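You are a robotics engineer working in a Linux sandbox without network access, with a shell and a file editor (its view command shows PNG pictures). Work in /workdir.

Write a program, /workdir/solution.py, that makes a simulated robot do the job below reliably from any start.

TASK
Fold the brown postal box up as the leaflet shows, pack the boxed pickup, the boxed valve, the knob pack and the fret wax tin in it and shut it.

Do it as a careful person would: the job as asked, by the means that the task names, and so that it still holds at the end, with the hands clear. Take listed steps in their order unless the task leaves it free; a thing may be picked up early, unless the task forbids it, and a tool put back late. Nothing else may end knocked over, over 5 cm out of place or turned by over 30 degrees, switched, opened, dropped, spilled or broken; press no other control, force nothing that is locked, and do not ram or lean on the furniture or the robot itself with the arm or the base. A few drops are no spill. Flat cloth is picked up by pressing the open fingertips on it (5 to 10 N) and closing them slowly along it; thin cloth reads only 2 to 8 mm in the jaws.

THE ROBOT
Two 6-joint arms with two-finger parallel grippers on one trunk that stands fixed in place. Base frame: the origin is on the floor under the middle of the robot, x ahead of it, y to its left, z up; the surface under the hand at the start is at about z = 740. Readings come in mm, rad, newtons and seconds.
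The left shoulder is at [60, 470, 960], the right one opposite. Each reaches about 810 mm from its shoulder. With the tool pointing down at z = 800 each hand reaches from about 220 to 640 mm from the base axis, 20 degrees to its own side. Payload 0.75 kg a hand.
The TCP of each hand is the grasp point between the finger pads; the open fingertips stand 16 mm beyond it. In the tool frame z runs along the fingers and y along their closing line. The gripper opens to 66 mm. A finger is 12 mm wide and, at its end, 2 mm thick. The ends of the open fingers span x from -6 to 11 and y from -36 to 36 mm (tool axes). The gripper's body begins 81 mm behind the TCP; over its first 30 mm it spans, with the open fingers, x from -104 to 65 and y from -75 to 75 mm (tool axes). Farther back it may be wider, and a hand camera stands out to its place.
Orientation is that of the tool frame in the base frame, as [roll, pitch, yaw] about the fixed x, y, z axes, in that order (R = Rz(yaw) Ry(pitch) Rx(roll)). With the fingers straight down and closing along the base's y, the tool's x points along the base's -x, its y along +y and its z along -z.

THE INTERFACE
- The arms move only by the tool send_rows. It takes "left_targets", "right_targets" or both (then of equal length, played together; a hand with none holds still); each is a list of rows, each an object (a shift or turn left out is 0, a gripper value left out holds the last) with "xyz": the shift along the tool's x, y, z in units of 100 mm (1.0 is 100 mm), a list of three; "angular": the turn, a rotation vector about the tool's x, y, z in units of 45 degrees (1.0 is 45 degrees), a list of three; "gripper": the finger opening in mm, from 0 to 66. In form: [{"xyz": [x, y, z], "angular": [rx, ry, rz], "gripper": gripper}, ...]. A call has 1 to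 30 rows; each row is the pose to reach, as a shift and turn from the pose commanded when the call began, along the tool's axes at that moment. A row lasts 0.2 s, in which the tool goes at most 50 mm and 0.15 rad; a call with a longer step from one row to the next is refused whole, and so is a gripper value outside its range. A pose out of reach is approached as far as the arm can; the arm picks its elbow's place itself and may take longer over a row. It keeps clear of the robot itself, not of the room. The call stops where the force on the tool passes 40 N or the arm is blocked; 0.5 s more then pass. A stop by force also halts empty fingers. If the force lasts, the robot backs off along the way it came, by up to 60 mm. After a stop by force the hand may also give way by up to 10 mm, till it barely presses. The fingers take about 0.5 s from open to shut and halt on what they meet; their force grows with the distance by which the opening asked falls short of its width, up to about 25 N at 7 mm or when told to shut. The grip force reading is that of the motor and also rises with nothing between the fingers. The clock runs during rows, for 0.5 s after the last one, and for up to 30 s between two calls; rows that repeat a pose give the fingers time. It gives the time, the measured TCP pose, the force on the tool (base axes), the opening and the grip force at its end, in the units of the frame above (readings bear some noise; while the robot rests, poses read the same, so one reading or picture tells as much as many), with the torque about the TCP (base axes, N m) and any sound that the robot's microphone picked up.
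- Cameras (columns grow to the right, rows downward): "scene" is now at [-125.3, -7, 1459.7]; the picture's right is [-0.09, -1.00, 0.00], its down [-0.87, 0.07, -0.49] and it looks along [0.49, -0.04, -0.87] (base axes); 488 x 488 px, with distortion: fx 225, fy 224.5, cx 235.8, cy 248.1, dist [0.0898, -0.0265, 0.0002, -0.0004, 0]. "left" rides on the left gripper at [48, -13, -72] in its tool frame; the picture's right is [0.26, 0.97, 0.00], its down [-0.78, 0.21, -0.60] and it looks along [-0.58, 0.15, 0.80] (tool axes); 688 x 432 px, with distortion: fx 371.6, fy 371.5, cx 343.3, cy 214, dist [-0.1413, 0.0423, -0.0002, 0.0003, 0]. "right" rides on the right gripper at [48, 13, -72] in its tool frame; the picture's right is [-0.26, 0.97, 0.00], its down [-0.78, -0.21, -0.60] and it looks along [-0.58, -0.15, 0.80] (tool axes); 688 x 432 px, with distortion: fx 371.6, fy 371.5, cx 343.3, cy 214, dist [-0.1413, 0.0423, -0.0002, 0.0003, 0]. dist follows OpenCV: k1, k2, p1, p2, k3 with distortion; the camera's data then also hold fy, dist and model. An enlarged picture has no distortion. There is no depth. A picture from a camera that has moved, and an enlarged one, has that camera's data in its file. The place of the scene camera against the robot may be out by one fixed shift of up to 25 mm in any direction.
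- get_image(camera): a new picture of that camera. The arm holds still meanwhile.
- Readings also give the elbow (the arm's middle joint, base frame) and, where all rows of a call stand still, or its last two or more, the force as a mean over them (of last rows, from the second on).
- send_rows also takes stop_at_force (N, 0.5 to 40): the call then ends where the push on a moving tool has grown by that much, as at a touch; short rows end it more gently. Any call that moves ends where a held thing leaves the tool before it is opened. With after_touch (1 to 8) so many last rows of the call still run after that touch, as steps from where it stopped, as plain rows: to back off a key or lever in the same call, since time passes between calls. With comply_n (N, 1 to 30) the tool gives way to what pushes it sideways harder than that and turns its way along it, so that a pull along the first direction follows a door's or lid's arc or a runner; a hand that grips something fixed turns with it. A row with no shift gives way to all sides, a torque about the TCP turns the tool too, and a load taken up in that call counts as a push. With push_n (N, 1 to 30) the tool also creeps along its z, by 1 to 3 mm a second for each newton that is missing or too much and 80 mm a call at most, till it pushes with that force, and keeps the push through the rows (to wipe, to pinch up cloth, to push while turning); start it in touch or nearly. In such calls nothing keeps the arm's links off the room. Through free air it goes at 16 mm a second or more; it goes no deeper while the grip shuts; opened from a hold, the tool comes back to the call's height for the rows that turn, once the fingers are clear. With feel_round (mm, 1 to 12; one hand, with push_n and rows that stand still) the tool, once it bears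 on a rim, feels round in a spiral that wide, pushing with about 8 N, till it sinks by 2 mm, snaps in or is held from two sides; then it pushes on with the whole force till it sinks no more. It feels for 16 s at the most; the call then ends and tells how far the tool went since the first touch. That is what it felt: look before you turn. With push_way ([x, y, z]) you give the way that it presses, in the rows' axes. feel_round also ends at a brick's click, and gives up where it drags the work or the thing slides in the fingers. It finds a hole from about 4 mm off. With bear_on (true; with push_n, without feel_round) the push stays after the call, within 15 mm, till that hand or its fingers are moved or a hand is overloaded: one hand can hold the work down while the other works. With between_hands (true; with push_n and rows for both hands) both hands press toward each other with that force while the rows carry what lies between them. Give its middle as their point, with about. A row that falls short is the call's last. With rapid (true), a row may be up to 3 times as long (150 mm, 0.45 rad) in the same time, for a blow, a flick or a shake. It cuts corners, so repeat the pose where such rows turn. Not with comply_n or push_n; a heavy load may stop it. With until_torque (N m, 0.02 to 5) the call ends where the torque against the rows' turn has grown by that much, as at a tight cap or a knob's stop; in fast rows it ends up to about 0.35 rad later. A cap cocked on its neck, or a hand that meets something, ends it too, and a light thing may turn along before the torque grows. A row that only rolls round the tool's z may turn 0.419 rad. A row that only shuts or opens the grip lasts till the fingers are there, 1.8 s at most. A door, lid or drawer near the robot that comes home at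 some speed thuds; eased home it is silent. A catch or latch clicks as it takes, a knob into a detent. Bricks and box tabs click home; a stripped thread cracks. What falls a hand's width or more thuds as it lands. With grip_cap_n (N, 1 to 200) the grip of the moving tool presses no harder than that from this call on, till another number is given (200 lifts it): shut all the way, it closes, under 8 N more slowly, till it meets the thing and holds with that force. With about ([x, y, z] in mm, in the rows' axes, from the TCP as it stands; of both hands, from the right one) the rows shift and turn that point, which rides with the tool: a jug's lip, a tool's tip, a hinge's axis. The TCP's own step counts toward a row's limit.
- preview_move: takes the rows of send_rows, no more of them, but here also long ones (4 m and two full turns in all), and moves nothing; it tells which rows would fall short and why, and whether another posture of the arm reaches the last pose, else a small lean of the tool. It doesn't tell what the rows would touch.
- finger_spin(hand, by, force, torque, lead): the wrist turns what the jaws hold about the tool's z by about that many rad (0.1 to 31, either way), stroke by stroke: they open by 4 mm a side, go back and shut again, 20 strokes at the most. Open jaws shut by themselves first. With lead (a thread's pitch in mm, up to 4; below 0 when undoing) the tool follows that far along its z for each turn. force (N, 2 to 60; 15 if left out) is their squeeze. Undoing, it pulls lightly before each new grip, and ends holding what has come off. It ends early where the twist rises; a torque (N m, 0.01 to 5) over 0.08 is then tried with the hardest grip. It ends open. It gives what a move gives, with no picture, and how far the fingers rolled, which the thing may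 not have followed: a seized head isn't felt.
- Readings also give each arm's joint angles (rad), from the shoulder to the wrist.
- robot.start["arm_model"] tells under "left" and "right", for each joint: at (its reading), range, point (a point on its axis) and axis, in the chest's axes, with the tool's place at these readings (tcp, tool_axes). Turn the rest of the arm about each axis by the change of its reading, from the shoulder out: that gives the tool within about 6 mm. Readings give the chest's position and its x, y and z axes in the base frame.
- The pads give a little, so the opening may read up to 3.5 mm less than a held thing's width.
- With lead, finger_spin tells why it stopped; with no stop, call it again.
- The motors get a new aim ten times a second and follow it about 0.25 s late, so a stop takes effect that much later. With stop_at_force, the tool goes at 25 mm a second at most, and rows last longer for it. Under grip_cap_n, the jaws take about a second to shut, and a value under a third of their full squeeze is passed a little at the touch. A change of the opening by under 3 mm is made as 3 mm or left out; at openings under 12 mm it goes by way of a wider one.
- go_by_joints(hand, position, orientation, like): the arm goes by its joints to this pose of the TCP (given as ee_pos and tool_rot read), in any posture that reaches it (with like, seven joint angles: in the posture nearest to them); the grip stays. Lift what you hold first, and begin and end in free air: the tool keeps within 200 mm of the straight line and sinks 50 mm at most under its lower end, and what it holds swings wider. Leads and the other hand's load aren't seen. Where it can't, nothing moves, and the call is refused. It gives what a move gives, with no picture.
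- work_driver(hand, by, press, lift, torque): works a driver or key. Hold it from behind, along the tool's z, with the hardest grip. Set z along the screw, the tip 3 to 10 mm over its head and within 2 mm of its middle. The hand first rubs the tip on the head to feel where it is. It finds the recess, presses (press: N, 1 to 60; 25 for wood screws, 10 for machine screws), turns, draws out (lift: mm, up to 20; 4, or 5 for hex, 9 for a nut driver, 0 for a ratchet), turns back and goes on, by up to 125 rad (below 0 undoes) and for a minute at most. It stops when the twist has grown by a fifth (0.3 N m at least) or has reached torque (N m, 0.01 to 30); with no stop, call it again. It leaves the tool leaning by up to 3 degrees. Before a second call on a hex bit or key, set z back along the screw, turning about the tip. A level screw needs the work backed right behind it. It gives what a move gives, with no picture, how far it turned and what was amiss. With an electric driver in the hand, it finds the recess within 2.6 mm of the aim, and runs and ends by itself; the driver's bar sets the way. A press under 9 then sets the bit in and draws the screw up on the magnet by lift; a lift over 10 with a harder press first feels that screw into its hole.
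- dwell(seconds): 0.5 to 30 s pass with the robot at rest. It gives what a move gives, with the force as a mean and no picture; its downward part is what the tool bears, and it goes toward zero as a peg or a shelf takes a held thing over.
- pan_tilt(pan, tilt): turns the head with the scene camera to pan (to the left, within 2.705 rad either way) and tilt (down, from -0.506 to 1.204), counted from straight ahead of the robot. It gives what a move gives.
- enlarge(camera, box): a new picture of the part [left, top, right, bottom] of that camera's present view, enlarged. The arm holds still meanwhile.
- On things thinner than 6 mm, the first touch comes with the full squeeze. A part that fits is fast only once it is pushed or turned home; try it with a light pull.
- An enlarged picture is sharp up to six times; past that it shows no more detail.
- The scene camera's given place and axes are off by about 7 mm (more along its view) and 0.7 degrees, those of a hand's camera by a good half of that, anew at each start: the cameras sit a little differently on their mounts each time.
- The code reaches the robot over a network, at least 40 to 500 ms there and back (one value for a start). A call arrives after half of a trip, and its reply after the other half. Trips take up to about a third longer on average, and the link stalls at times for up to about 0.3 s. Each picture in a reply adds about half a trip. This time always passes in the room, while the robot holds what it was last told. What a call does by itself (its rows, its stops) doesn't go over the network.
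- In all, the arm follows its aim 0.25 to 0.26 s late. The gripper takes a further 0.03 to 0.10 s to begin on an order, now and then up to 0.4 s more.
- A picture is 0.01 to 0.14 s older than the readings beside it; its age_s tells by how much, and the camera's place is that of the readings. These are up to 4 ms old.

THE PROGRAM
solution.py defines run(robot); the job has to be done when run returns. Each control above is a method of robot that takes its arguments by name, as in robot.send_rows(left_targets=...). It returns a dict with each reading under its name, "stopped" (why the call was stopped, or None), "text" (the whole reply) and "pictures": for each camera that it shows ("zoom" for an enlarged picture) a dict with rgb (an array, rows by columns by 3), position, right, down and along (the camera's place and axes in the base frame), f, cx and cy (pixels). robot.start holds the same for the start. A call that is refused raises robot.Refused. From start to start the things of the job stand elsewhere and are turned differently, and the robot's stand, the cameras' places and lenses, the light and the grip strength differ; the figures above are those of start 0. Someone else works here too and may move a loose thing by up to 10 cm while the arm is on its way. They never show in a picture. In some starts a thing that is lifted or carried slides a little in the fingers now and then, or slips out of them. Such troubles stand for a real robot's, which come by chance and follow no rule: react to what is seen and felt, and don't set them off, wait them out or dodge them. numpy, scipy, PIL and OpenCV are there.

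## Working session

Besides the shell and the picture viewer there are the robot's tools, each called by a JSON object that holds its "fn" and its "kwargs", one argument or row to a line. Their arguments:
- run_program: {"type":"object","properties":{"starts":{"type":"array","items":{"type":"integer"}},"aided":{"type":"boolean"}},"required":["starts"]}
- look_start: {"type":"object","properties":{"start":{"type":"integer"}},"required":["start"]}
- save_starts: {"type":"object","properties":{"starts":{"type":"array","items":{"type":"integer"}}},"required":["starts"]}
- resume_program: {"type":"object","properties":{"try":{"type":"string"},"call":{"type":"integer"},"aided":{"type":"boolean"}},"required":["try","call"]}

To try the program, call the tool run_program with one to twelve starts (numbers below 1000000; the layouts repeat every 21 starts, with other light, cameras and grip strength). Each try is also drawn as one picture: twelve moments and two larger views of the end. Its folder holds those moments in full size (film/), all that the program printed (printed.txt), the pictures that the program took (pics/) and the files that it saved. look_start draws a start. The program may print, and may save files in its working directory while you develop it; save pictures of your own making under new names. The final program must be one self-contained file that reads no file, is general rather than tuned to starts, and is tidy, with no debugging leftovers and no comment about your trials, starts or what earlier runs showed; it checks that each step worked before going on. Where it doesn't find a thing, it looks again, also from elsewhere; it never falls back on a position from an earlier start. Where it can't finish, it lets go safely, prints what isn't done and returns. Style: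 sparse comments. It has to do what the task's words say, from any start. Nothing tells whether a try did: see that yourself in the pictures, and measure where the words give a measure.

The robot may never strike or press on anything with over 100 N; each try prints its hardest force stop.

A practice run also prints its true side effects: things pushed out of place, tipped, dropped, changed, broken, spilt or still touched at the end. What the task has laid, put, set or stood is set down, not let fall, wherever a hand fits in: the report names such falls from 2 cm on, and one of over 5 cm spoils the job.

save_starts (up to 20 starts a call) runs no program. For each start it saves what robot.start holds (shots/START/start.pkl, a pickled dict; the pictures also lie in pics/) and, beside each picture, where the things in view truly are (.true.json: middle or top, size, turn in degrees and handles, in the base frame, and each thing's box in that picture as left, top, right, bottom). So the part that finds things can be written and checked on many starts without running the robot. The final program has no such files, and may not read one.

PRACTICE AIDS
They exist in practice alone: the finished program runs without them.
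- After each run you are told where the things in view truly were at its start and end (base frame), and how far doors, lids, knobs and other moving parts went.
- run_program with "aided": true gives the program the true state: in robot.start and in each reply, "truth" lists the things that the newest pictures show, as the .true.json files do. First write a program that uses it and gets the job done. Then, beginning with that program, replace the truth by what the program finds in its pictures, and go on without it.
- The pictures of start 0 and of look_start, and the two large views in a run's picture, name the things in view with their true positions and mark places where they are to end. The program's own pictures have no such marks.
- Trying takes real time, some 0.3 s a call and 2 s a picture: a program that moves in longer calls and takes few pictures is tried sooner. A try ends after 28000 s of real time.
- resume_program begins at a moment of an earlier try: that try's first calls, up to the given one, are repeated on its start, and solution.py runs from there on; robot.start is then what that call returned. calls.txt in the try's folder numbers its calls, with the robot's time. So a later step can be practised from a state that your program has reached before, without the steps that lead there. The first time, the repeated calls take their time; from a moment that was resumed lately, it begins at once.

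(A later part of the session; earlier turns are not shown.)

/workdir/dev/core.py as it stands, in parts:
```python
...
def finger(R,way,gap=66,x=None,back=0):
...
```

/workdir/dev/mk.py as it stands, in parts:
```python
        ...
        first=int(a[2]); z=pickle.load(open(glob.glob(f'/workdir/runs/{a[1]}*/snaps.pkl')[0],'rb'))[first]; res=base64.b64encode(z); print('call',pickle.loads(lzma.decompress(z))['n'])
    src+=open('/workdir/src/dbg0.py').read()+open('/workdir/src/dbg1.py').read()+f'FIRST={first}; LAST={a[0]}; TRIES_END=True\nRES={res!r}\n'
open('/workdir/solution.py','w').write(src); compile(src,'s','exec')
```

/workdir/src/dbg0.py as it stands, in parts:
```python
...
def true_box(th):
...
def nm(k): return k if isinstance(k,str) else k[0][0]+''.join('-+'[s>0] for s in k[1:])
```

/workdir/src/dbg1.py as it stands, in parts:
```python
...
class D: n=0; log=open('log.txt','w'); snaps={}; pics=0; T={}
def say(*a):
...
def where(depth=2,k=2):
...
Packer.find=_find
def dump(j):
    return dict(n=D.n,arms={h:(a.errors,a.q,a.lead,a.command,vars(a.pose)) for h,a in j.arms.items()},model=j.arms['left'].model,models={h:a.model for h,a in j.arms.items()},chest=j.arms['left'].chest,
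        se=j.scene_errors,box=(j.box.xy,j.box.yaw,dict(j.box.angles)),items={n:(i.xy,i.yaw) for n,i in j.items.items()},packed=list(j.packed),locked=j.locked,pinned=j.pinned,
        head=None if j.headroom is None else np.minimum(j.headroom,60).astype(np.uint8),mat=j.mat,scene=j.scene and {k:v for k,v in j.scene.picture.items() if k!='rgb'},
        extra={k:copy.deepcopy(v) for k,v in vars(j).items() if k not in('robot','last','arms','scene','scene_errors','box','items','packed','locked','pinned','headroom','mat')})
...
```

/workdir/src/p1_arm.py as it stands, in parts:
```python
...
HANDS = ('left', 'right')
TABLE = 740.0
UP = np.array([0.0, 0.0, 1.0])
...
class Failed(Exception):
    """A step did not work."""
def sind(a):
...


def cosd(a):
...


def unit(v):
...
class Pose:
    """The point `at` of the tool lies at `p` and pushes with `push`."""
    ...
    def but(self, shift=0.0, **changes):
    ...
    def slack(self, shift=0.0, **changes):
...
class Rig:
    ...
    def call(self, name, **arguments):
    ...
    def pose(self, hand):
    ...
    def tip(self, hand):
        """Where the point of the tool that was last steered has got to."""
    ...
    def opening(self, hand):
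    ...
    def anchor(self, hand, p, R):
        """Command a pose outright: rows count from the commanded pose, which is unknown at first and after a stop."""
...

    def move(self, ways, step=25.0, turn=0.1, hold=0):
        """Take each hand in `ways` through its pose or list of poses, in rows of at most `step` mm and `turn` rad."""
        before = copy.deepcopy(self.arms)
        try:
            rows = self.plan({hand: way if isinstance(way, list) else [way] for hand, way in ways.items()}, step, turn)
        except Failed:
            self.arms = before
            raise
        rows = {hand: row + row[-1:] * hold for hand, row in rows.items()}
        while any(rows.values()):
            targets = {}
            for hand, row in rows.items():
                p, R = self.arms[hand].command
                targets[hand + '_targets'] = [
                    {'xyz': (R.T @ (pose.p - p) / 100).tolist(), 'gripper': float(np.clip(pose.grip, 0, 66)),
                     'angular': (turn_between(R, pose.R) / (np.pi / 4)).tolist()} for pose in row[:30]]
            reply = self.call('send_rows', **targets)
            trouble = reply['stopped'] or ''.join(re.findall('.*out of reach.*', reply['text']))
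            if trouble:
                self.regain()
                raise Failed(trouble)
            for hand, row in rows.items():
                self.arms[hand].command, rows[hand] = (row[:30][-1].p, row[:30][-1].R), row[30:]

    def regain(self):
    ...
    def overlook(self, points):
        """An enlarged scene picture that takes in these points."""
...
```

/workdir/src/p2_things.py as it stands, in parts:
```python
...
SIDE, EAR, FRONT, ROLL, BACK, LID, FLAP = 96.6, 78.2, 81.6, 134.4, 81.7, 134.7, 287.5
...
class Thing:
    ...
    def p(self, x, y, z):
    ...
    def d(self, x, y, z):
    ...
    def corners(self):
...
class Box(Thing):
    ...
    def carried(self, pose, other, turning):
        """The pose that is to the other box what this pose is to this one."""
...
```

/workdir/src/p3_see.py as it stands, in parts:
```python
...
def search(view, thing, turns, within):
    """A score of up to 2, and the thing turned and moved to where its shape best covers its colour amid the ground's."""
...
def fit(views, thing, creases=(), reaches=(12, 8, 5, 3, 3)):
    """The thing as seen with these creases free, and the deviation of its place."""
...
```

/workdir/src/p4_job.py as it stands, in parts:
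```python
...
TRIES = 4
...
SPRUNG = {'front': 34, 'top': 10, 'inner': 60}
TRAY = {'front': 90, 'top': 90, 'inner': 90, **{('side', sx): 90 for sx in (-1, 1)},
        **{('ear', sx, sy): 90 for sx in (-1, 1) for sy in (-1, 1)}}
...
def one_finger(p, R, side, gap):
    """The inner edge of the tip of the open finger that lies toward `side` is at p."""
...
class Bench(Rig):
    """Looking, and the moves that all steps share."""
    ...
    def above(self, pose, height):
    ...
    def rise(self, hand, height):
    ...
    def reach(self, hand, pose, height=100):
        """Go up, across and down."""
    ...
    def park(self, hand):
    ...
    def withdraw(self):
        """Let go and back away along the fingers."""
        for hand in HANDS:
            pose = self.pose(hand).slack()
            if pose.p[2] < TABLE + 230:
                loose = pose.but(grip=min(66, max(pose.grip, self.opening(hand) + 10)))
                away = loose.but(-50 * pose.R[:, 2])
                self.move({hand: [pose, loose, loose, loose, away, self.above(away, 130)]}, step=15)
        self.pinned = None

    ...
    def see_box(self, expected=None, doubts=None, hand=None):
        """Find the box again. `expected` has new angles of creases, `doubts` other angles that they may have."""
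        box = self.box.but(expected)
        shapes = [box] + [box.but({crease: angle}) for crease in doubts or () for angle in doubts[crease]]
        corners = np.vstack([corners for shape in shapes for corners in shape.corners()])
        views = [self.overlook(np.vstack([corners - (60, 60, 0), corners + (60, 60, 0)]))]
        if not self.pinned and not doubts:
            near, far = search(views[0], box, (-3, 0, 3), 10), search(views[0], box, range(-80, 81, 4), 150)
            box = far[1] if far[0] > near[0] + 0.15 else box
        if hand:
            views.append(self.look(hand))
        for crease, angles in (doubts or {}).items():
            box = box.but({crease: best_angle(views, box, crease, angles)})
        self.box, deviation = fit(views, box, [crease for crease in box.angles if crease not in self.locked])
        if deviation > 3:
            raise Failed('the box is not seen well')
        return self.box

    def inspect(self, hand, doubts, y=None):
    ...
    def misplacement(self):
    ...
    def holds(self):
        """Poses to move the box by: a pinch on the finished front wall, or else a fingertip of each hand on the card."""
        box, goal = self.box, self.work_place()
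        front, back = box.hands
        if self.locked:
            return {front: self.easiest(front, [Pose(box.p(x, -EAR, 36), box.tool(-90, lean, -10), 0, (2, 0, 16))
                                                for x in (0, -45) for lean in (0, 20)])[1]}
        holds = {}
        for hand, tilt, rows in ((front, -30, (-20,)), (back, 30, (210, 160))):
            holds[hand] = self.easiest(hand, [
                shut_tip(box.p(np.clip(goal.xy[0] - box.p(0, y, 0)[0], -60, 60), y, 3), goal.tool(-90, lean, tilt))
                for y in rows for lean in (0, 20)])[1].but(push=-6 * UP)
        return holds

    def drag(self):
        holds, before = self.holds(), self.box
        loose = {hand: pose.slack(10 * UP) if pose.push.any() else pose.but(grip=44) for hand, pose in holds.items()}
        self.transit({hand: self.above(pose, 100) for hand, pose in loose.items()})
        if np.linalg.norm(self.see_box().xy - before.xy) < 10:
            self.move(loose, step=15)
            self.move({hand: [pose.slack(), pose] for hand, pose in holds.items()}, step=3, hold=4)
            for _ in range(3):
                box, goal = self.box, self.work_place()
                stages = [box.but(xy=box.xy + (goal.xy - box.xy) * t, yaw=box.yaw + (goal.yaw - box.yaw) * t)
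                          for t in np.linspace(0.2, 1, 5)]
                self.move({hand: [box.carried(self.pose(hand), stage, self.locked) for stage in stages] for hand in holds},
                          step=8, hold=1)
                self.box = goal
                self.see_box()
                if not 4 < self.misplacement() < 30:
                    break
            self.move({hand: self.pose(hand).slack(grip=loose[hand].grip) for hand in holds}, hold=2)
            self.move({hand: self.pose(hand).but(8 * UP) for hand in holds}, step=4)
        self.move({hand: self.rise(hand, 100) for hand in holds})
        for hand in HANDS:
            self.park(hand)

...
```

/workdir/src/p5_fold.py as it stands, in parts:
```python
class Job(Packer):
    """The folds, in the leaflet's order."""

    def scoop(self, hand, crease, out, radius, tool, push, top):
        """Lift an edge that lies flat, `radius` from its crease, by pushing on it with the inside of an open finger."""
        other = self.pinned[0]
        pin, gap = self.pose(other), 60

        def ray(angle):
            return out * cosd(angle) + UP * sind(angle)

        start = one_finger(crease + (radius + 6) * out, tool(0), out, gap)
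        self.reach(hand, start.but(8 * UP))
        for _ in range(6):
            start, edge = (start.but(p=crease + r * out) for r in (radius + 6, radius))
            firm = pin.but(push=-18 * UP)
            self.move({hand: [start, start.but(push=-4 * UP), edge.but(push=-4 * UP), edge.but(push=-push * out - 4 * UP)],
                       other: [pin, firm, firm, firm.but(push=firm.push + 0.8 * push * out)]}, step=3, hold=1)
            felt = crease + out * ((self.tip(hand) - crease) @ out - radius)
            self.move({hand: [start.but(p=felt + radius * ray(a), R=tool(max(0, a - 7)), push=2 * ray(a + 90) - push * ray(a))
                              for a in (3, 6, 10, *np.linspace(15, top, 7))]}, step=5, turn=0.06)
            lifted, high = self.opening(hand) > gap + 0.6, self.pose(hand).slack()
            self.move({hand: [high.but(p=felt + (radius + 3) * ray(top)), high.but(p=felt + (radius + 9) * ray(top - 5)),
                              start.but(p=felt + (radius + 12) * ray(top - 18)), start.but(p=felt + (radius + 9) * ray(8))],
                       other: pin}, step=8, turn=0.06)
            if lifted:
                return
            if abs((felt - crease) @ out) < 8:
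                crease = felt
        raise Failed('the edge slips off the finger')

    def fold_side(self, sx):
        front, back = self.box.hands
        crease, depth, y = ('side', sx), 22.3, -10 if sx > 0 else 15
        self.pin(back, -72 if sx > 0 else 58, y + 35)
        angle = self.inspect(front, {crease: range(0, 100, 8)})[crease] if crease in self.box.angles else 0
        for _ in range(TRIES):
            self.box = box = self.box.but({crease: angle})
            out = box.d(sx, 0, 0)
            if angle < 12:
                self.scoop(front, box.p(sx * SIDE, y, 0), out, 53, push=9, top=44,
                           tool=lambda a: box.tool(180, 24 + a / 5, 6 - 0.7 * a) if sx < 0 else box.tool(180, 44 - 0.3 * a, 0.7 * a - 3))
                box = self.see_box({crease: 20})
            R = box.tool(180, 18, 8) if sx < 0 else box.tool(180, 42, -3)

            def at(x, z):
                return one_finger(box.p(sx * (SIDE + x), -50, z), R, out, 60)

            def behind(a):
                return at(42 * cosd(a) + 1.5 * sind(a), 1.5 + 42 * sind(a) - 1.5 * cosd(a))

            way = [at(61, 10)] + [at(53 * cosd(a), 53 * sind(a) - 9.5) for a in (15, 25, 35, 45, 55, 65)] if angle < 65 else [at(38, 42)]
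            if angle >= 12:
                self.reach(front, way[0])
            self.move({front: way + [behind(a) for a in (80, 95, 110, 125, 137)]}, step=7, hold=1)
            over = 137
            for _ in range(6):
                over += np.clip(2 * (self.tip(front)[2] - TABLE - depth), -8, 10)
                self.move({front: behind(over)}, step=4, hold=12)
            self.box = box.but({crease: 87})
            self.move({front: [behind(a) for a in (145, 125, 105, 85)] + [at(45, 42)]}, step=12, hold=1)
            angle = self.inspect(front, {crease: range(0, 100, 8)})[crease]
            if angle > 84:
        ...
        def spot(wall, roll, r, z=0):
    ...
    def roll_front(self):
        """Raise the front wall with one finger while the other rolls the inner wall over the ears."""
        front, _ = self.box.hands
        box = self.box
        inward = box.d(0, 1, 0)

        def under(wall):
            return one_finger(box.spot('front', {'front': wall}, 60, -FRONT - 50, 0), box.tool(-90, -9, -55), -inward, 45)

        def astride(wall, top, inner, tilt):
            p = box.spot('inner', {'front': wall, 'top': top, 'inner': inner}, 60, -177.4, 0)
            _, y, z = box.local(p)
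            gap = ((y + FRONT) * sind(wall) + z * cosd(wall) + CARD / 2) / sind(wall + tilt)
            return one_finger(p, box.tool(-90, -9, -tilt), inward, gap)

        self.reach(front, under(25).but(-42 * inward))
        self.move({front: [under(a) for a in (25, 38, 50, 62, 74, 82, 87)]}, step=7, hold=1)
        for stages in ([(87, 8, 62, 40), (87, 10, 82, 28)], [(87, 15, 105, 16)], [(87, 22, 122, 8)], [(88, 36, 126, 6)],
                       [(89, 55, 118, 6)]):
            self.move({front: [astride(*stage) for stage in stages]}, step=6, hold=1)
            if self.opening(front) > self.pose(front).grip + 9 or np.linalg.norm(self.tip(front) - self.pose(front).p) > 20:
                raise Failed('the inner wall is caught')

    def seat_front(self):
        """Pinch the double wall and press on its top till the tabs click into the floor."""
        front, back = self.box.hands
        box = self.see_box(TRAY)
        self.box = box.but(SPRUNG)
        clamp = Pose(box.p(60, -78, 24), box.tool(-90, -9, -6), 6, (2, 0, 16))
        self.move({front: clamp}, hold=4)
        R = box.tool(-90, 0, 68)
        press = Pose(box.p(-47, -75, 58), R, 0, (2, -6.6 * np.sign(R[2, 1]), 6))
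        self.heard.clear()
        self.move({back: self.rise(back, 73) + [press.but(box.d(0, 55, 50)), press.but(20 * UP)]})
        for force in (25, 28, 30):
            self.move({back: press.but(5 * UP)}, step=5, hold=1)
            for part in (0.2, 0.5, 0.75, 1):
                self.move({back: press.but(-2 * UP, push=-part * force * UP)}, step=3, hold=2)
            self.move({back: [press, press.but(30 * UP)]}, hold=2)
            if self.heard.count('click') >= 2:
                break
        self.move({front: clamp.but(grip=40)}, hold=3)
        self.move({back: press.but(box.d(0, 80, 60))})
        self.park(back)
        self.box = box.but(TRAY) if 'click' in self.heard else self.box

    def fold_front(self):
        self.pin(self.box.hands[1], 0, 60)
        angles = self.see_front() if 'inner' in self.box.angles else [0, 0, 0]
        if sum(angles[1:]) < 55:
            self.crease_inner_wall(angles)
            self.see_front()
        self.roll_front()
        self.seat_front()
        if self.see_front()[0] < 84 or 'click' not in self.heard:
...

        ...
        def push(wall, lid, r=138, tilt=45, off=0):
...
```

```bash
cd /workdir && cp -r src keep/src_ctx8a && python3 - <<'EOF'
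import re
def sub(f,a,b):
    s=open(f).read(); assert s.count(a)==1,(f,a,s.count(a)); open(f,'w').write(s.replace(a,b))
p1,p4,p5='src/p1_arm.py','src/p4_job.py','src/p5_fold.py'
sub(p1,'''    def move(self, ways, step=25.0, turn=0.1, hold=0):''','''    def move(self, ways, step=25.0, turn=0.1, hold=0, **options):''')
sub(p1,'''            reply = self.call('send_rows', **targets)
            trouble = reply['stopped'] or ''.join(re.findall('.*out of reach.*', reply['text']))
            if trouble:
                self.regain()
                raise Failed(trouble)
            for hand, row in rows.items():
                self.arms[hand].command, rows[hand] = (row[:30][-1].p, row[:30][-1].R), row[30:]
''','''            reply = self.call('send_rows', **targets, **options)
            trouble = reply['stopped'] or ''.join(re.findall('.*out of reach.*', reply['text']))
            slipped = re.search(r'row (\\d+).*held thing left', trouble)
            if trouble and not slipped:
                self.regain()
                raise Failed(trouble)
            played = int(slipped[1]) if slipped else 30
            for hand, row in rows.items():
                self.arms[hand].command, rows[hand] = (row[:played][-1].p, row[:played][-1].R), row[played:]
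            for hand in HANDS if slipped else ():
                self.anchor(hand, *self.arms[hand].command)
''')
sub(p4,'''                loose = pose.but(grip=min(66, max(pose.grip, self.opening(hand) + 10)))
                away = loose.but(-50 * pose.R[:, 2])
                self.move({hand: [pose, loose, loose, loose, away, self.above(away, 130)]}, step=15)
''','''                loose = pose.but(grip=min(66, self.opening(hand) + 40) if self.opening(hand) > 0.7 else 0)
                away = loose.but(-50 * pose.R[:, 2])
                self.move({hand: [pose, loose, loose, loose, away, self.above(away, 130)]}, step=15, grip_cap_n=200)
''')
sub(p4,'''        """Find the box again. `expected` has new angles of creases, `doubts` other angles that they may have."""''',
'''        """Find the box again and measure creases: `expected` has their new angles, `doubts` angles that they may have."""''')
sub(p4,'''        self.box, deviation = fit(views, box, [crease for crease in box.angles if crease not in self.locked])
        if deviation > 3:
            raise Failed('the box is not seen well')
        return self.box
''','''        seen, deviation = fit(views, box, [crease for crease in box.angles if crease not in self.locked])
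        if deviation > 3:
            raise Failed('the box is not seen well')
        self.box = box.but({crease: seen.angles[crease] for crease in (*(expected or ()), *(doubts or ()))},
                           xy=seen.xy, yaw=seen.yaw)
        return self.box
''')
sub(p4,'''[1].but(push=-6 * UP)''','''[1].but(push=-9 * UP)''')
sub(p4,'''                self.move({hand: [box.carried(self.pose(hand), stage, self.locked) for stage in stages] for hand in holds},
                          step=8, hold=1)
''','''                ways = {hand: [box.carried(self.pose(hand), stage, self.locked) for stage in stages] for hand in holds}
                for hand, way in ways.items():
                    pull = -0.4 * holds[hand].push[2] * unit(way[-1].p - self.pose(hand).p)
                    ways[hand] = [pose.but(push=holds[hand].push + pull) for pose in way]
                self.move(ways, step=8, hold=1)
''')
sub(p4,'''if not 4 < self.misplacement() < 30:''','''if not 5 < self.misplacement() < 45:''')
s=open(p5).read()
a=s.index('    def scoop('); b=s.index('    def fold_side(')
s=s[:a]+'''    def scoop(self, hand, panel, hinge, radius, tool, push, top):
        """Lift an edge that lies flat, `radius` from the point `hinge`, by pushing on it with the inside of an open finger."""
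        other, way = self.pinned[0], self.box.parts[panel].way
        pin, firm = self.pose(other), self.pose(other).but(push=-18 * UP)

        def ray(angle):
            return out * cosd(angle) + UP * sind(angle)

        for tries in range(2 * TRIES):
            if self.box.spot(panel, {}, *(hinge + radius * np.array(way)), 0)[2] > TABLE + 8:
                return
            crease, out = self.box.p(*hinge, 0), self.box.d(*way, 0)
            start, edge = (one_finger(crease + r * out, tool(0), out, 60) for r in (radius + 6, radius))
            if not tries:
                self.reach(hand, start.but(8 * UP))
            self.move({hand: [start, start.but(push=-4 * UP), edge.but(push=-4 * UP), edge.but(push=-push * out - 4 * UP)],
                       other: [pin, firm, firm, firm.but(push=firm.push + 0.8 * push * out)]}, step=3, hold=1)
            felt = crease + out * ((self.tip(hand) - crease) @ out - radius)
            self.move({hand: [start.but(p=felt + radius * ray(a), R=tool(max(0, a - 7)), push=2 * ray(a + 90) - push * ray(a))
                              for a in (3, 6, 10, *np.linspace(15, top, 7))]}, step=5, turn=0.06)
            high = self.pose(hand).slack()
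            self.move({hand: [high.but(p=felt + (radius + 3) * ray(top)), high.but(p=felt + (radius + 9) * ray(top - 5)),
                              start.but(p=felt + (radius + 12) * ray(top - 18)), start.but(p=crease + (radius + 9) * ray(8))],
                       other: pin}, step=8, turn=0.06)
            self.see_box(doubts={panel: range(0, 40, 4)})
        raise Failed('the edge slips off the finger')

'''+s[b:]
open(p5,'w').write(s)
sub(p5,'''            self.box = box = self.box.but({crease: angle})
            out = box.d(sx, 0, 0)
            if angle < 12:
                self.scoop(front, box.p(sx * SIDE, y, 0), out, 53, push=9, top=44,
                           tool=lambda a: box.tool(180, 24 + a / 5, 6 - 0.7 * a) if sx < 0 else box.tool(180, 44 - 0.3 * a, 0.7 * a - 3))
                box = self.see_box({crease: 20})
            R = box.tool(180, 18, 8) if sx < 0 else box.tool(180, 42, -3)
''','''            self.scoop(front, crease, (sx * SIDE, y), 53, push=9, top=44, tool=lambda a: self.box.tool(
                180, *((24 + a / 5, 6 - 0.7 * a) if sx < 0 else (44 - 0.3 * a, 0.7 * a - 3))))
            box = self.box
            out, R = box.d(sx, 0, 0), box.tool(180, 18, 8) if sx < 0 else box.tool(180, 42, -3)
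''')
sub(p5,'''            if angle >= 12:
                self.reach(front, way[0])
''','''            self.reach(front, way[0], 70)
''')
sub(p5,'''        box = self.box
        out = box.d(0, -1, 0)
        if box.spot('inner', {}, 0, -193, 0)[2] < TABLE + 8:
            self.scoop(front, box.p(0, -138, 0), out, 55.4, lambda a: box.tool(-90, 5, min(a, 25) - 8), push=8, top=52)
            box = self.see_box({'front': 2, 'top': 10, 'inner': 10})
''','''        self.scoop(front, 'inner', (0, -138), 55.4, lambda a: self.box.tool(-90, 5, min(a, 25) - 8), push=8, top=52)
        box = self.box
        out = box.d(0, -1, 0)
''')
sub(p5,'''        box = self.box
        out = box.d(0, 1, 0)
        if box.spot('flap', {}, 0, 332, 0)[2] < TABLE + 8:
            self.scoop(back, box.p(0, FLAP, 0), out, 44.6, lambda a: box.tool(-90, 5, 8 - min(a, 25)), push=7, top=52)
            box = self.see_box({'flap': 20})
''','''        self.scoop(back, 'flap', (0, FLAP), 44.6, lambda a: self.box.tool(-90, 5, 8 - min(a, 25)), push=7, top=52)
        box = self.box
        out = box.d(0, 1, 0)
''')
sub(p5,'''        for stages in ([(87, 8, 62, 40), (87, 10, 82, 28)], [(87, 15, 105, 16)], [(87, 22, 122, 8)], [(88, 36, 126, 6)],
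                       [(89, 55, 118, 6)]):
''','''        for stages in ([(87, 8, 62, 40), (87, 10, 82, 28)], [(87, 15, 105, 16), (87, 22, 122, 8), (88, 36, 126, 6), (89, 55, 118, 6)]):
''')
sub(p5,'''        box = self.see_box(TRAY)
        self.box = box.but(SPRUNG)
        clamp = Pose(box.p(60, -78, 24), box.tool(-90, -9, -6), 6, (2, 0, 16))
        self.move({front: clamp}, hold=4)
''','''        self.box = self.box.but(TRAY)
        box = self.see_box()
        clamp = Pose(box.p(60, -78, 24), box.tool(-90, -9, -6), 0, (2, 0, 16))
        self.move({front: clamp}, hold=8, grip_cap_n=6)
''')
sub(p5,'''        for force in (25, 28, 30):
            self.move({back: press.but(5 * UP)}, step=5, hold=1)
            for part in (0.2, 0.5, 0.75, 1):
                self.move({back: press.but(-2 * UP, push=-part * force * UP)}, step=3, hold=2)
            self.move({back: [press, press.but(30 * UP)]}, hold=2)
            if self.heard.count('click') >= 2:
                break
        self.move({front: clamp.but(grip=40)}, hold=3)
''','''        self.move({back: press.but(5 * UP)}, step=5, hold=1)
        for force in (5, 12, 18, 22, 25, 28, 30, 32):
            self.move({back: press.but(-2 * UP, push=-force * UP)}, step=3, hold=2 if force < 18 else 15)
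            self.probe()
            if self.heard.count('click') >= 2:
                break
        self.move({back: [press, press.but(30 * UP)]}, hold=2)
        self.move({front: clamp.but(grip=60)}, hold=3, grip_cap_n=200)
''')
sub(p5,'''        self.park(back)
        self.box = box.but(TRAY) if 'click' in self.heard else self.box
''','''        self.park(back)
''')
sub(p5,'''        if sum(angles[1:]) < 55:''','''        if angles[0] < 75 and sum(angles[1:]) < 55:''')
s=open('src/dbg1.py').read()
s=s.replace("def dump(j):","""def _probe(s):
    s.overlook(np.vstack(s.box.corners())); t=true_box(D.T); say('PROBE',where(),' '.join(f'{nm(k)}={v:.0f}' for k,v in t.angles.items() if abs(v)>2),[round(s.last[h+'_grasp_force'],1) for h in HANDS])
Bench.probe=_probe
def dump(j):""")
open('src/dbg1.py','w').write(s)
EOF
grep -n "def see_front" -A5 src/p5_fold.py; cat dev/fake2.py | head -90
```

```text
107:    def see_front(self):
108-        doubts = {'front': range(0, 95, 6), 'inner': range(0, 125, 10), 'top': range(0, 95, 10)}
109-        angles = self.inspect(self.box.hands[0], doubts, y=-130)
110-        return [angles[crease] for crease in doubts]
111-
112-    def crease_inner_wall(self, angles):
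"""kinematic dry run of solution.py with clearance checks"""
import sys,pickle,json,os
exec(open('/workdir/solution.py').read()); exec(open('/workdir/src/dbg0.py').read()); exec(open('/workdir/dev/clear2.py').read())
np.set_printoptions(precision=1,suppress=True,linewidth=190)
STATE=dict(box=None,items={}); TRACE={}
_aim=Arm.aim
def _a(s,w):
    r=_aim(s,w); TRACE.setdefault(s.hand,[]).append((s.q.copy(),w.grip)); return r
Arm.aim=_a
_mv=Rig.move
def _m(s,*a,**kw):
    for h in HANDS: TRACE[h]=[(s.arms[h].q.copy(),s.pose(h).grip)]
    _mv(s,*a,**kw); out={}; n=max(len(TRACE[h]) for h in HANDS)
    for i in range(n-1,0,-2): clearances({h:handpts(s.arms[h],*TRACE[h][min(i,len(TRACE[h])-1)]) for h in HANDS},STATE['box'],STATE['items'],out)
    msg=[f'{k}:{v:.0f}' for k,v in out.items()]
    for h in HANDS:
        Q=np.array([t[0] for t in TRACE[h]])
        if len(Q)>1:
            if Q[:,1].max()>1.15 or Q[:,2].min()<0.5: msg.append(f'{h[0]}.REACH {Q[:,1].max():.2f},{Q[:,2].min():.2f}')
            if abs(Q[:,4]).min()<0.15: msg.append(f'{h[0]}.SING {abs(Q[:,4]).min():.2f}')
            if abs(Q[:,5]).max()>2.85: msg.append(f'{h[0]}.ROLL {abs(Q[:,5]).max():.2f}')
            if abs(np.diff(Q,axis=0)).max()>0.25: msg.append(f'{h[0]}.JUMP {abs(np.diff(Q,axis=0)).max():.2f}')
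            s.last[h+'_joint angles']=s.robot.cur[h+'_joint angles']=np.insert(Q[-1],2,0)
    f=sys._getframe(1); names=[]
    while f and len(names)<3 and f.f_code.co_name not in('<module>','attempt'):
        if f.f_code.co_name[0]!='_': names.append(f'{f.f_code.co_name}:{f.f_lineno}')
        f=f.f_back
    if msg: print('  ',' < '.join(names),'|',' '.join(msg))
Rig.move=_m
class Fake:
    class Refused(Exception): pass
    def __init__(s,n):
        s.start=pickle.load(open(f'/workdir/shots/{n}/start.pkl','rb')); s.start['truth']=json.load(open(f'/workdir/shots/{n}/pics/000_scene.true.json'))['things']
        s.cur=dict(s.start,text='t: 0'); s.arms={h:Arm(h,s.start) for h in HANDS}; s.rows=0; s.calls=0
    def send_rows(s,**kw):
        s.calls+=1; s.rows+=max(len(kw.get(h+'_targets',[])) for h in HANDS)
        for h in HANDS:
            p0,R0=np.zeros(3),np.eye(3)
            for r in kw.get(h+'_targets',[]):
                p,R=np.array(r['xyz'])*100,rot(np.array(r['angular'])*np.pi/4)
                if np.linalg.norm(p-p0)>50 or np.linalg.norm(turn_between(R0,R))>0.15: print('  ROW TOO LONG')
                p0,R0=p,R
        return dict(s.cur)
    def go_by_joints(s,hand,position,orientation,like=None):
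        q,e=s.arms[hand].read.inverse(np.array(position),Rotation.from_euler('xyz',orientation).as_matrix(),joints(s.cur,hand)); s.cur[hand+'_joint angles']=np.insert(q,2,0); return dict(s.cur)
    def __getattr__(s,n):
        def f(**kw):
            r=dict(s.cur); r['pictures']=dict(r['pictures'],zoom=r['pictures']['scene']); return r
        return f
if os.path.exists('/workdir/dev/stubs.py') and 'Job' in globals(): exec(open('/workdir/dev/stubs.py').read())
os.chdir('/tmp'); FAKE=Fake(int(sys.argv[1])); run(FAKE); print('calls',FAKE.calls,'rows',FAKE.rows)
```

```bash
cd /workdir/dev; cat stubs.py
```

```text
def _prep(s):
    T=truth(s.robot.start); s.box=replace(true_box(T),angles={}); s.scene=View(s.robot.start['pictures']['scene'])
    for n in s.items:
        if n in T: s.items[n]=s.items[n].but(xy=T[n]['centre'][:2],yaw=np.radians(T[n]['yaw']))
        else: print('missing',n); s.items[n]=s.items[n].but(xy=(697,225),yaw=1.7)
    for h in HANDS: s.anchor(h,s.aside_pose(h).p,DOWN); s.settle(h)
    s.headroom=distances((GRID[...,0]>max(620,max(i.xy[0] for i in s.items.values() if abs(i.xy[1])<280 or i.xy[0]<500)+30))&(abs(GRID[...,1]+20)<230)|(GRID[...,1]<-600)|(GRID[...,1]>530))
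class FV:
    def __init__(v,s): v.s=s
    def flat(v):
        m=(GRID[...,0]>290)&(GRID[...,0]<800)&(v.s.headroom>0)&(raster(v.s.box.corners()+[i.corners()[0] for i in v.s.items.values()])==0); return np.where(m,MAT,BROWN)
def _survey(s): s.aside(); return FV(s)
def _see(s,expected=None,doubts=None,hand=None):
    s.box=s.box.but({c:s.box.angles.get(c,0) for c in doubts or {}}).but(expected); return s.box
def _slide(s,hand,name,xy,f=Job.slide):
    f(s,hand,name,xy); s.items[name]=s.items[name].but(xy=s.pose(hand).p[:2]); print('slid',name,s.items[name].xy)
def _carry(s,hand,name,goal,height,f=Job.carry):
    a=s.items[name].xy; c=s.plan_carry(hand,s.items[name],*goal())[0]; STATE['skip']=name; r=f(s,hand,name,goal,height); STATE['skip']=None; print('carry',name,a,s.items[name].xy,round(c,1),r); return r
def _drag(s,f=Job.drag): f(s); s.box=s.box.but(xy=s.box.xy+DRIFT*[1,np.sign(np.cos(s.box.yaw))])
DRIFT=np.array([float(x) for x in os.environ.get('DRIFT','0,0').split(',')])
Job.prepare=_prep; Job.survey=_survey; Job.see_box=_see; Job.find=lambda s,v,n,within=0:s.items[n]; Job.look=lambda s,h:None; Job.slide=_slide; Job.carry=_carry; Job.drag=_drag
Job.check_pinch=lambda s,h:None; Job.opening=lambda s,h:s.pose(h).grip+1 if s.pose(h).grip>1 else (s.items[STATE['skip']].size[1] if STATE.get('skip') else 2)
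_m0=Rig.move
def _m1(s,*a,**k):
    STATE['box']=s.box; STATE['items']={n:i for n,i in s.items.items() if n!=STATE.get('skip')}; s.heard+=['click']*2; _m0(s,*a,**k)
Rig.move=_m1
_steps=Job.steps
if 'ONLY' in os.environ: Job.steps=lambda s:[x for i,x in enumerate(_steps(s)) if i in eval(os.environ['ONLY'])]
if 'AT' in os.environ:
    def _sq(s): 
        g=s.work_place(); d=np.array(eval(os.environ['AT']),float); w=np.sign(np.cos(g.yaw)); s.box=s.box.but(xy=g.xy+d[:2]*[1,w],yaw=g.yaw+np.radians(d[2])*w)
    Job.square_up=_sq
if 'REC' in os.environ:
    REC={}; _m2=Rig.move; _att=Job.attempt
    def _a2(s,name,step): STATE['step']=STATE.get('step',-1)+1; return _att(s,name,step)
    def _m3(s,ways,**k):
        f=sys._getframe(1)
        while f.f_code.co_name in('reach','swing','transit'): f=f.f_back
        tag=f'{f.f_code.co_name}:{f.f_lineno}'
        for h,w in ways.items():
            for P in (w if isinstance(w,list) else [w]):
                l=s.box.local(P.tcp)
                if abs(l[1])<345 and f.f_code.co_name not in('aside','park','aim_at','drag') and not (f.f_code.co_name=='carry' and abs(l[1])>100): REC.setdefault(STATE['step'],[]).append((tag,h,l,s.box.R.T@P.R))
        _m2(s,ways,**k); pickle.dump(REC,open('/tmp/rec.pkl','wb'))
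    Rig.move=_m3; Job.attempt=_a2
```

```bash
cd /workdir/dev; python3 - <<'EOF'
s=open('stubs.py').read()
s=s.replace("""    s.box=s.box.but({c:s.box.angles.get(c,0) for c in doubts or {}}).but(expected); return s.box""",
"""    s.box=s.box.but({c:max(s.box.angles.get(c,0),16 if sys._getframe(1).f_code.co_name=='scoop' else 0) for c in doubts or {}}).but(expected); return s.box
Job.probe=lambda s:None""")
open('stubs.py','w').write(s)
EOF
python3 mk.py final; python3 fake2.py 24 2>&1 | sed 's/ [lr].fing-[^ ]*//g' | grep -v '|$' | cut -c1-170 | tail -40
```

```text
carry knob pack [398. 325.] [372. 440.] 0.5 None
carry fret wax tin [513. 256.] [578. 310.] 0.4 None
   reach:724 < scoop:1093 < fold_side:1112 | r.rail-PLATE:21
   scoop:1094 < fold_side:1112 | r.rail-PLATE:20
   scoop:1100 < fold_side:1112 | r.rail-PLATE:19
   reach:724 < fold_side:1124 | r.rail-PLATE:16
   fold_side:1125 | r.rail-PLATE:21
   crease_inner_wall:1206 < fold_front:1271 | HANDS l.rail-r.rail:17
   seat_front:1256 < fold_front:1274 | HANDS l.d405-r.rail:19 l.rail-e-+:4
   seat_front:1258 < fold_front:1274 | l.rail-e-+:4 HANDS l.d405-r.rail:19
   seat_front:1262 < fold_front:1274 | HANDS l.d405-r.rail:20 l.rail-e-+:4
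   fold_wing:1326 | l.rail-flap:4
   fold_wing:1329 | l.rail-flap:5
   fold_flap:1348 | l.rail-lid:-1 l.rail-flap:-1 l.d405-lid:-1 l.d405-w+:-1 l.cam-lid:-1 l.d405-flap:-1 l.body-flap:5 l.cam-flap:-1
carry boxed pickup [ 532. -537.] [463. -18.] 2.3 None
   carry:968 < pack:1072 | r.rail-leaflet:3
   carry:969 < pack:1072 | r.rail-leaflet:-31 r.d405-leaflet:11
   carry:971 < pack:1072 | r.rail-leaflet:-31 r.d405-leaflet:11
   carry:973 < pack:1072 | r.rail-leaflet:-27
   bring:992 < carry:975 < pack:1072 | r.rail-leaflet:-4
carry boxed valve [ 690. -369.] [419.  -8.] 3.2 None
   bring:992 < carry:975 < pack:1072 | l.JUMP 0.30
carry knob pack [372. 440.] [371.   7.] 6.7 None
carry fret wax tin [578. 310.] [372. -55.] 0.8 None
   shut:1385 | l.rail-flap:-1
   shut:1390 | HANDS
   shut:1390 | HANDS
The box is folded, packed and shut.
calls 330 rows 2820
```

```bash
cd /workdir/dev; python3 mk.py 9 043_start24 9
```

```text
call 277
```

{"fn": "resume_program", "kwargs": {
  "try": "043_start24",
  "call": 277,
  "aided": true
}}

```text
start 24: the program ran to its end; ended at 805 s after 111 calls; force stops 0; side effects: none; picture: runs/044_start24/film.png
truly, at the start (base frame, mm): brown postal box middle [465.0, -158.0, 741.0], turned 27.0 degrees; boxed pickup middle [532.0, -537.0, 752.0], turned -63.0 degrees; brown postal box inside top [464.0, -156.0, 743.0], turned 27.0 degrees; boxed valve middle [690.0, -369.0, 753.0], turned -19.0 degrees; knob pack middle [398.0, 325.0, 751.0], turned 23.0 degrees; fret wax tin middle [513.0, 256.0, 750.0], turned 178.0 degrees; brown postal box lid middle [369.0, 31.0, 741.0], turned to 0.0 degrees (shut 90.0, open 0.0); brown postal box left front ear middle [404.0, -309.0, 741.0], turned to -0.0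 degrees (shut 90.0, open 0.0); brown postal box inner wall middle [541.0, -307.0, 741.0], turned to -0.0 degrees (shut 90.0, open 0.0); brown postal box wall top middle [528.0, -281.0, 741.0], turned to -0.0 degrees (shut 90.0, open 0.0); brown postal box front wall middle [514.0, -254.0, 741.0], turned to -0.0 degrees (shut 90.0, open 0.0); brown postal box lid flap middle [325.0, 118.0, 741.0], turned to 0.0 degrees (shut 90.0, open 0.0); brown postal box left lid wing middle [268.0, -17.0, 741.0], turned to 0.0 degrees (shut 90.0, open 0.0); brown postal box back wall middle [416.0, -61.0, 741.0], turned to -0.0 degrees (shut 90.0, open 0.0); brown postal box right lid wing middle [468.0, 85.0, 741.0], turned to 0.0 degrees (shut 90.0, open 0.0); brown postal box left back ear middle [307.0, -118.0, 741.0], turned to 0.0 degrees (shut 90.0, open 0.0)
truly, at the end (base frame, mm): brown postal box middle [409.0, -35.0, 742.0], turned 1.0 degrees; boxed pickup middle [532.0, -537.0, 752.0], turned -63.0 degrees; brown postal box inside top [409.0, -33.0, 743.0], turned 1.0 degrees; boxed valve middle [690.0, -369.0, 753.0], turned -19.0 degrees; knob pack middle [376.0, 446.0, 751.0], turned -60.0 degrees; fret wax tin middle [571.0, 316.0, 750.0], turned 178.0 degrees; brown postal box wall top middle [411.0, -113.0, 795.0], turned to 79.1 degrees (shut 90.0, open 0.0); brown postal box lid middle [406.0, 176.0, 741.0], turned to 0.0 degrees (shut 90.0, open 0.0); brown postal box front wall middle [411.0, -117.0, 768.0], turned to 89.6 degrees (shut 90.0, open 0.0); brown postal box inner wall middle [410.0, -109.0, 770.0], turned to 100.0 degrees (shut 90.0, open 0.0); brown postal box lid flap middle [404.0, 275.0, 742.0], turned to 0.1 degrees (shut 90.0, open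 0.0); brown postal box back wall middle [407.0, 73.0, 742.0], turned to -0.1 degrees (shut 90.0, open 0.0); brown postal box left lid wing middle [293.0, 178.0, 742.0], turned to 0.1 degrees (shut 90.0, open 0.0); brown postal box right lid wing middle [518.0, 182.0, 742.0], turned to 0.1 degrees (shut 90.0, open 0.0); brown postal box left back ear middle [340.0, 43.0, 768.0], turned to 88.9 degrees (shut 90.0, open 0.0); brown postal box right back ear middle [476.0, 45.0, 769.0], turned to 88.4 degrees (shut 90.0, open 0.0)
truly, parts that move: brown postal box lid turns from 90 (shut) to 0 (open) degrees: 0 at the start, -0.2 to 0 on the way, 0 at the end; brown postal box left front ear turns from 90 (shut) to 0 (open) degrees: -0 at the start, -44.2 to 157 on the way, 89.6 at the end; brown postal box inner wall turns from 90 (shut) to 0 (open) degrees: -0 at the start, -0 to 128.8 on the way, 100 at the end; brown postal box wall top turns from 90 (shut) to 0 (open) degrees: -0 at the start, -0 to 80.6 on the way, 79.1 at the end; brown postal box front wall turns from 90 (shut) to 0 (open) degrees: -0 at the start, -0.1 to 90.5 on the way, 89.6 at the end; brown postal box lid flap turns from 90 (shut) to 0 (open) degrees: 0 at the start, 0 to 0.2 on the way, 0.1 at the end; brown postal box left lid wing turns from 90 (shut) to 0 (open) degrees: 0 at the start, 0 to 0.2 on the way, 0.1 at the end; brown postal box back wall turns from 90 (shut) to 0 (open) degrees: -0 at the start, -2.1 to 0.2 on the way, -0.1 at the end
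roll the front wall over: the tabs have not clicked home
```

```bash
cd /workdir/runs; cut -c1-190 044_start24/log.txt | grep -E 'SEE scoop|roll_front|seat_front|PROBE|HEARD|STOP|FAIL|see_front' | grep -v reach | sed -E 's/<fold_front:[0-9]+//; s/e[+-]+=[^ ]* //g'
```

```text
294 SEE scoop:1103<crease_inner_wall:1189 [406.7 -33.3] -0.7 err[ 3.3 -2.3] -0.2 s+=80(87) s-=82(90) inner=17(12) 
308 SEE inspect:790<see_front:1183 [407.2 -33.5] -0.7 err[ 3.5 -2. ] -0.3 s+=80(87) s-=82(90) inner=61(63) front=30(32) top=12(7) 
311   m roll_front:1239 r [ 60. -86.  51.] e[ 0.5 -2.8 -3.1] g45.9/45 F[-8. -8.  4.]
312   m roll_front:1241 r [ 60. -48.  63.] e[ 0.6 -1.4 -0.5] g43.2/43 F[-8. -6.  2.]
313   m roll_front:1241 r [ 60. -70.  23.] e[ 2.7  1.6 12.1] g15.6/13 F[-2. -3. 16.]
314 SEE seat_front:1249 [407.2 -33.6] -0.6 err[ 2.8 -2.4] -0.3 s+=90(87) s-=90 inner=90(129) front=90 top=90(30) 
315   m seat_front:1251 r [ 60. -78.  24.] e[-0.6  2.2  7.8] g16.2/0 F[-10.  -5.  10.]
316   m seat_front:1255 l [-47. -75.  78.] e[ 0.2  0.4 -1.9] g0.0/0 F[-5.  8.  4.]
317   m seat_front:1256 l [-47. -75.  63.] e[-0.2 -0.4 -2. ] g0.0/0 F[-5.  8.  5.]
318   m seat_front:1258 l [-47. -75.  56.] e[-0.9 -1.1  2. ] g0.0/0 F[-3.  5. 10.]
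319 PROBE seat_front:1259 front=90 top=34 inner=127 s-=90 s+=88 [20.0, 5.7]
320   m seat_front:1258 l [-47. -75.  56.] e[-1. -1.  2.] g0.0/0 F[-3.  6. 16.]
321 PROBE seat_front:1259 front=90 top=36 inner=126 s-=90 s+=88 [20.0, 5.5]
322   m seat_front:1258 l [-47. -75.  56.] e[-0.8 -2.2  1.8] g0.0/0 F[-2.  2. 22.]
323 PROBE seat_front:1259 front=90 top=44 inner=124 s-=90 s+=88 [19.9, 4.1]
324   m seat_front:1258 l [-47. -75.  56.] e[-0.1 -1.6  0.4] g0.0/0 F[-3.  4. 25.]
325 PROBE seat_front:1259 front=90 top=58 inner=118 s-=90 s+=88 [19.5, 4.4]
326   m seat_front:1258 l [-47. -75.  56.] e[ 0.1 -0.9 -0.7] g0.0/0 F[-4.  6. 28.]
327 PROBE seat_front:1259 front=90 top=70 inner=109 back=-2 s-=90 s+=88 [19.9, 4.0]
328   m seat_front:1258 l [-47. -75.  56.] e[ 0.6 -1.2  0.2] g0.0/0 F[ 2. -0. 30.]
329 PROBE seat_front:1259 front=90 top=70 inner=109 back=-2 s-=90 s+=88 [19.5, 5.0]
330   m seat_front:1258 l [-47. -75.  56.] e[ 1.  -1.1  0.1] g0.0/0 F[-1.  1. 32.]
331 PROBE seat_front:1259 front=90 top=70 inner=109 back=-2 s-=90 s+=88 [19.8, 5.1]
332   m seat_front:1258 l [-47. -75.  56.] e[-0.1 -1.1 -0.1] g0.0/0 F[ 3. -3. 33.]
333 PROBE seat_front:1259 front=90 top=70 inner=109 s-=90 s+=88 [19.8, 4.6]
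334   m seat_front:1262 l [-47. -75.  88.] e[-2.2 -0.9 -2.2] g0.0/0 F[ 7. -9. -7.]
335   m seat_front:1263 r [ 60. -78.  24.] e[ 1.3 -1.6 -2.1] g60.3/60 F[1. 1. 2.]
336   m seat_front:1264 l [-47.   5. 118.] e[ 0.9  0.4 -1.2] g0.0/0 F[ 5. -6. -4.]
342 SEE inspect:790<see_front:1183 [408.9 -34.2] 0.3 err[ 3.  -2.7] -0.3 s+=90 s-=90 inner=14(74) front=49(52) top=94(40) 
342 FAILED the tabs have not clicked home | fold_front:1276
359 SEE inspect:790<see_front:1183 [409.7 -34.9] 0.3 err[ 3.3 -2.6] -0.2 s+=90(87) s-=90 inner=15(74) front=49(52) top=93(40) 
362   m roll_front:1239 r [ 60. -86.  51.] e[-0.3 -3.6 -3.3] g44.1/45 F[-8. -5.  3.]
363   m roll_front:1241 r [ 60. -48.  63.] e[ 0.3 -3.7 -3.9] g44.1/43 F[-9. -7.  3.]
364 STOPPED stopped in row 9 (right hand): the held thing left the tool; the commanded pose is now the measured one move:255<roll_front:1241<logged:1519
366   m roll_front:1241 r [ 60. -70.  23.] e[ 1.4 -2.4  0.7] g12.3/13 F[2. 0. 6.]
367 SEE seat_front:1249 [409.7 -36.3] -0.1 err[ 2.9 -2.2] -0.1 s+=90(88) s-=90 inner=90(118) front=90 top=90(56) 
368   m seat_front:1251 r [ 60. -78.  24.] e[-2.8 -0.8 -2.1] g9.9/0 F[-13.  -8.   5.]
369   m seat_front:1255 l [-47. -75.  78.] e[-2.   1.4 -4.4] g0.0/0 F[-6.  8.  4.]
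370   m seat_front:1256 l [-47. -75.  63.] e[-2.7  0.7 -3.5] g0.0/0 F[-6.  6.  4.]
371   m seat_front:1258 l [-47. -75.  56.] e[-1.8 -1.1  1.7] g0.0/0 F[-5.  8. 11.]
372 PROBE seat_front:1259 front=90 top=61 inner=119 s-=90 s+=88 [20.5, 5.0]
373   m seat_front:1258 l [-47. -75.  56.] e[-2.4 -1.5  1.2] g0.0/0 F[-3.  3. 16.]
374 PROBE seat_front:1259 front=90 top=63 inner=117 s-=90 s+=88 [19.7, 4.8]
375   m seat_front:1258 l [-47. -75.  56.] e[-1.4 -1.2 -0.5] g0.0/0 F[-2.  4. 21.]
376 PROBE seat_front:1259 front=90 top=74 inner=106 s-=89 s+=88 [19.7, 5.8]
377 HEARD ['heard: click, click'] move:255<seat_front:1258<logged:1519
377   m seat_front:1258 l [-47. -75.  56.] e[-2.4 -1.2 -1. ] g0.0/0 F[-0. -0. 24.]
378 PROBE seat_front:1259 front=90 top=81 inner=100 s-=89 s+=89 [19.8, 5.4]
379   m seat_front:1262 l [-47. -75.  88.] e[-2.3 -0.  -2.5] g0.0/0 F[ 5. -8. -6.]
380   m seat_front:1263 r [ 60. -78.  24.] e[ 1.8 -1.8 -2.7] g60.0/60 F[3. 2. 2.]
381   m seat_front:1264 l [-47.   5. 118.] e[ 0.3 -1.2 -1.9] g0.0/0 F[ 6. -6. -5.]
387 SEE inspect:790<see_front:1183 [412.4 -37. ] 0.7 err[ 3.1 -2.3] -0.3 s+=90 s-=90 inner=90(100) front=89 top=86(79) 
```

```bash
cd /workdir && cat > dev/ed.py <<'EOF'
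P={k:f'/workdir/src/{v}.py' for k,v in {1:'p1_arm',2:'p2_things',3:'p3_see',4:'p4_job',5:'p5_fold','d':'dbg1'}.items()}
def sub(k,a,b):
    f=P[k]; s=open(f).read(); assert s.count(a)==1,(f,a,s.count(a)); open(f,'w').write(s.replace(a,b))
def between(k,a,b,new):
    f=P[k]; s=open(f).read(); i=s.index(a); j=s.index(b,i); open(f,'w').write(s[:i]+new+s[j:])
EOF
cd dev && python3 - <<'EOF'
from ed import *
between(5,'    def seat_front(','    def fold_front(','''    def seat_front(self):
        """Squeeze the double wall till its tabs stand over their slots, ease the grip and press them home from above."""
        front, back = self.box.hands
        self.box = self.box.but(TRAY)
        box = self.see_box()
        clamp = Pose(box.p(60, -78, 24), box.tool(-90, -9, -6), 0, (2, 0, 16))
        R = box.tool(-90, 0, 68)
        press = Pose(box.p(-47, -75, 56), R, 0, (2, -6.6 * np.sign(R[2, 1]), 6))
        self.heard.clear()
        self.move({front: clamp}, hold=6, grip_cap_n=18)
        self.move({back: self.rise(back, 73) + [press.but(box.d(0, 55, 52)), press.but(22 * UP)]})
        for squeeze, force in TRIES * [(18, 0), (18, 12), (5, 18), (5, 22), (5, 26), (5, 30)]:
            if self.heard.count('click') >= 2:
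                break
            self.move({front: clamp}, hold=2, grip_cap_n=squeeze)
            self.move({back: press.but(push=-force * UP) if force else press.but(7 * UP)}, step=4, hold=12)
            self.probe()
        self.move({back: [press.but(2 * UP), press.but(32 * UP)]}, hold=2)
        self.move({front: clamp.but(grip=60)}, hold=3, grip_cap_n=200)
        self.move({back: press.but(box.d(0, 80, 62))})
        self.park(back)

''')
sub(5,'''            self.move({front: [astride(*stage) for stage in stages]}, step=6, hold=1)''','''            self.move({front: [astride(*stage) for stage in stages]}, step=6, hold=5)''')
sub('d',"[round(s.last[h+'_grasp_force'],1) for h in HANDS])","[(round(s.last[h+'_grasp_force'],1),round(s.opening(h),1)) for h in HANDS])")
sub('d',"f'{nm(k)}={v:.0f}' for k,v in t.angles.items() if abs(v)>2","f'{nm(k)}={v:.1f}' for k,v in t.angles.items() if abs(v)>2")
EOF
python3 mk.py final; ONLY='(0,1,2,3,4,5,6,7,8,9)' python3 fake2.py 29 2>&1 | tail -3|cut -c1-150; python3 mk.py 13 043_start29 9
```

```text
   seat_front:1262 < fold_front:1274 | r.fing-front:-1 r.fing-top:-0 r.fing-inner:-1 r.fing-e+-:-1 HANDS l.d405-r.rail:20 l.rail-e-+:4 l.fing-front:3 
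The box is folded, packed and shut.
calls 179 rows 1526
call 259
```

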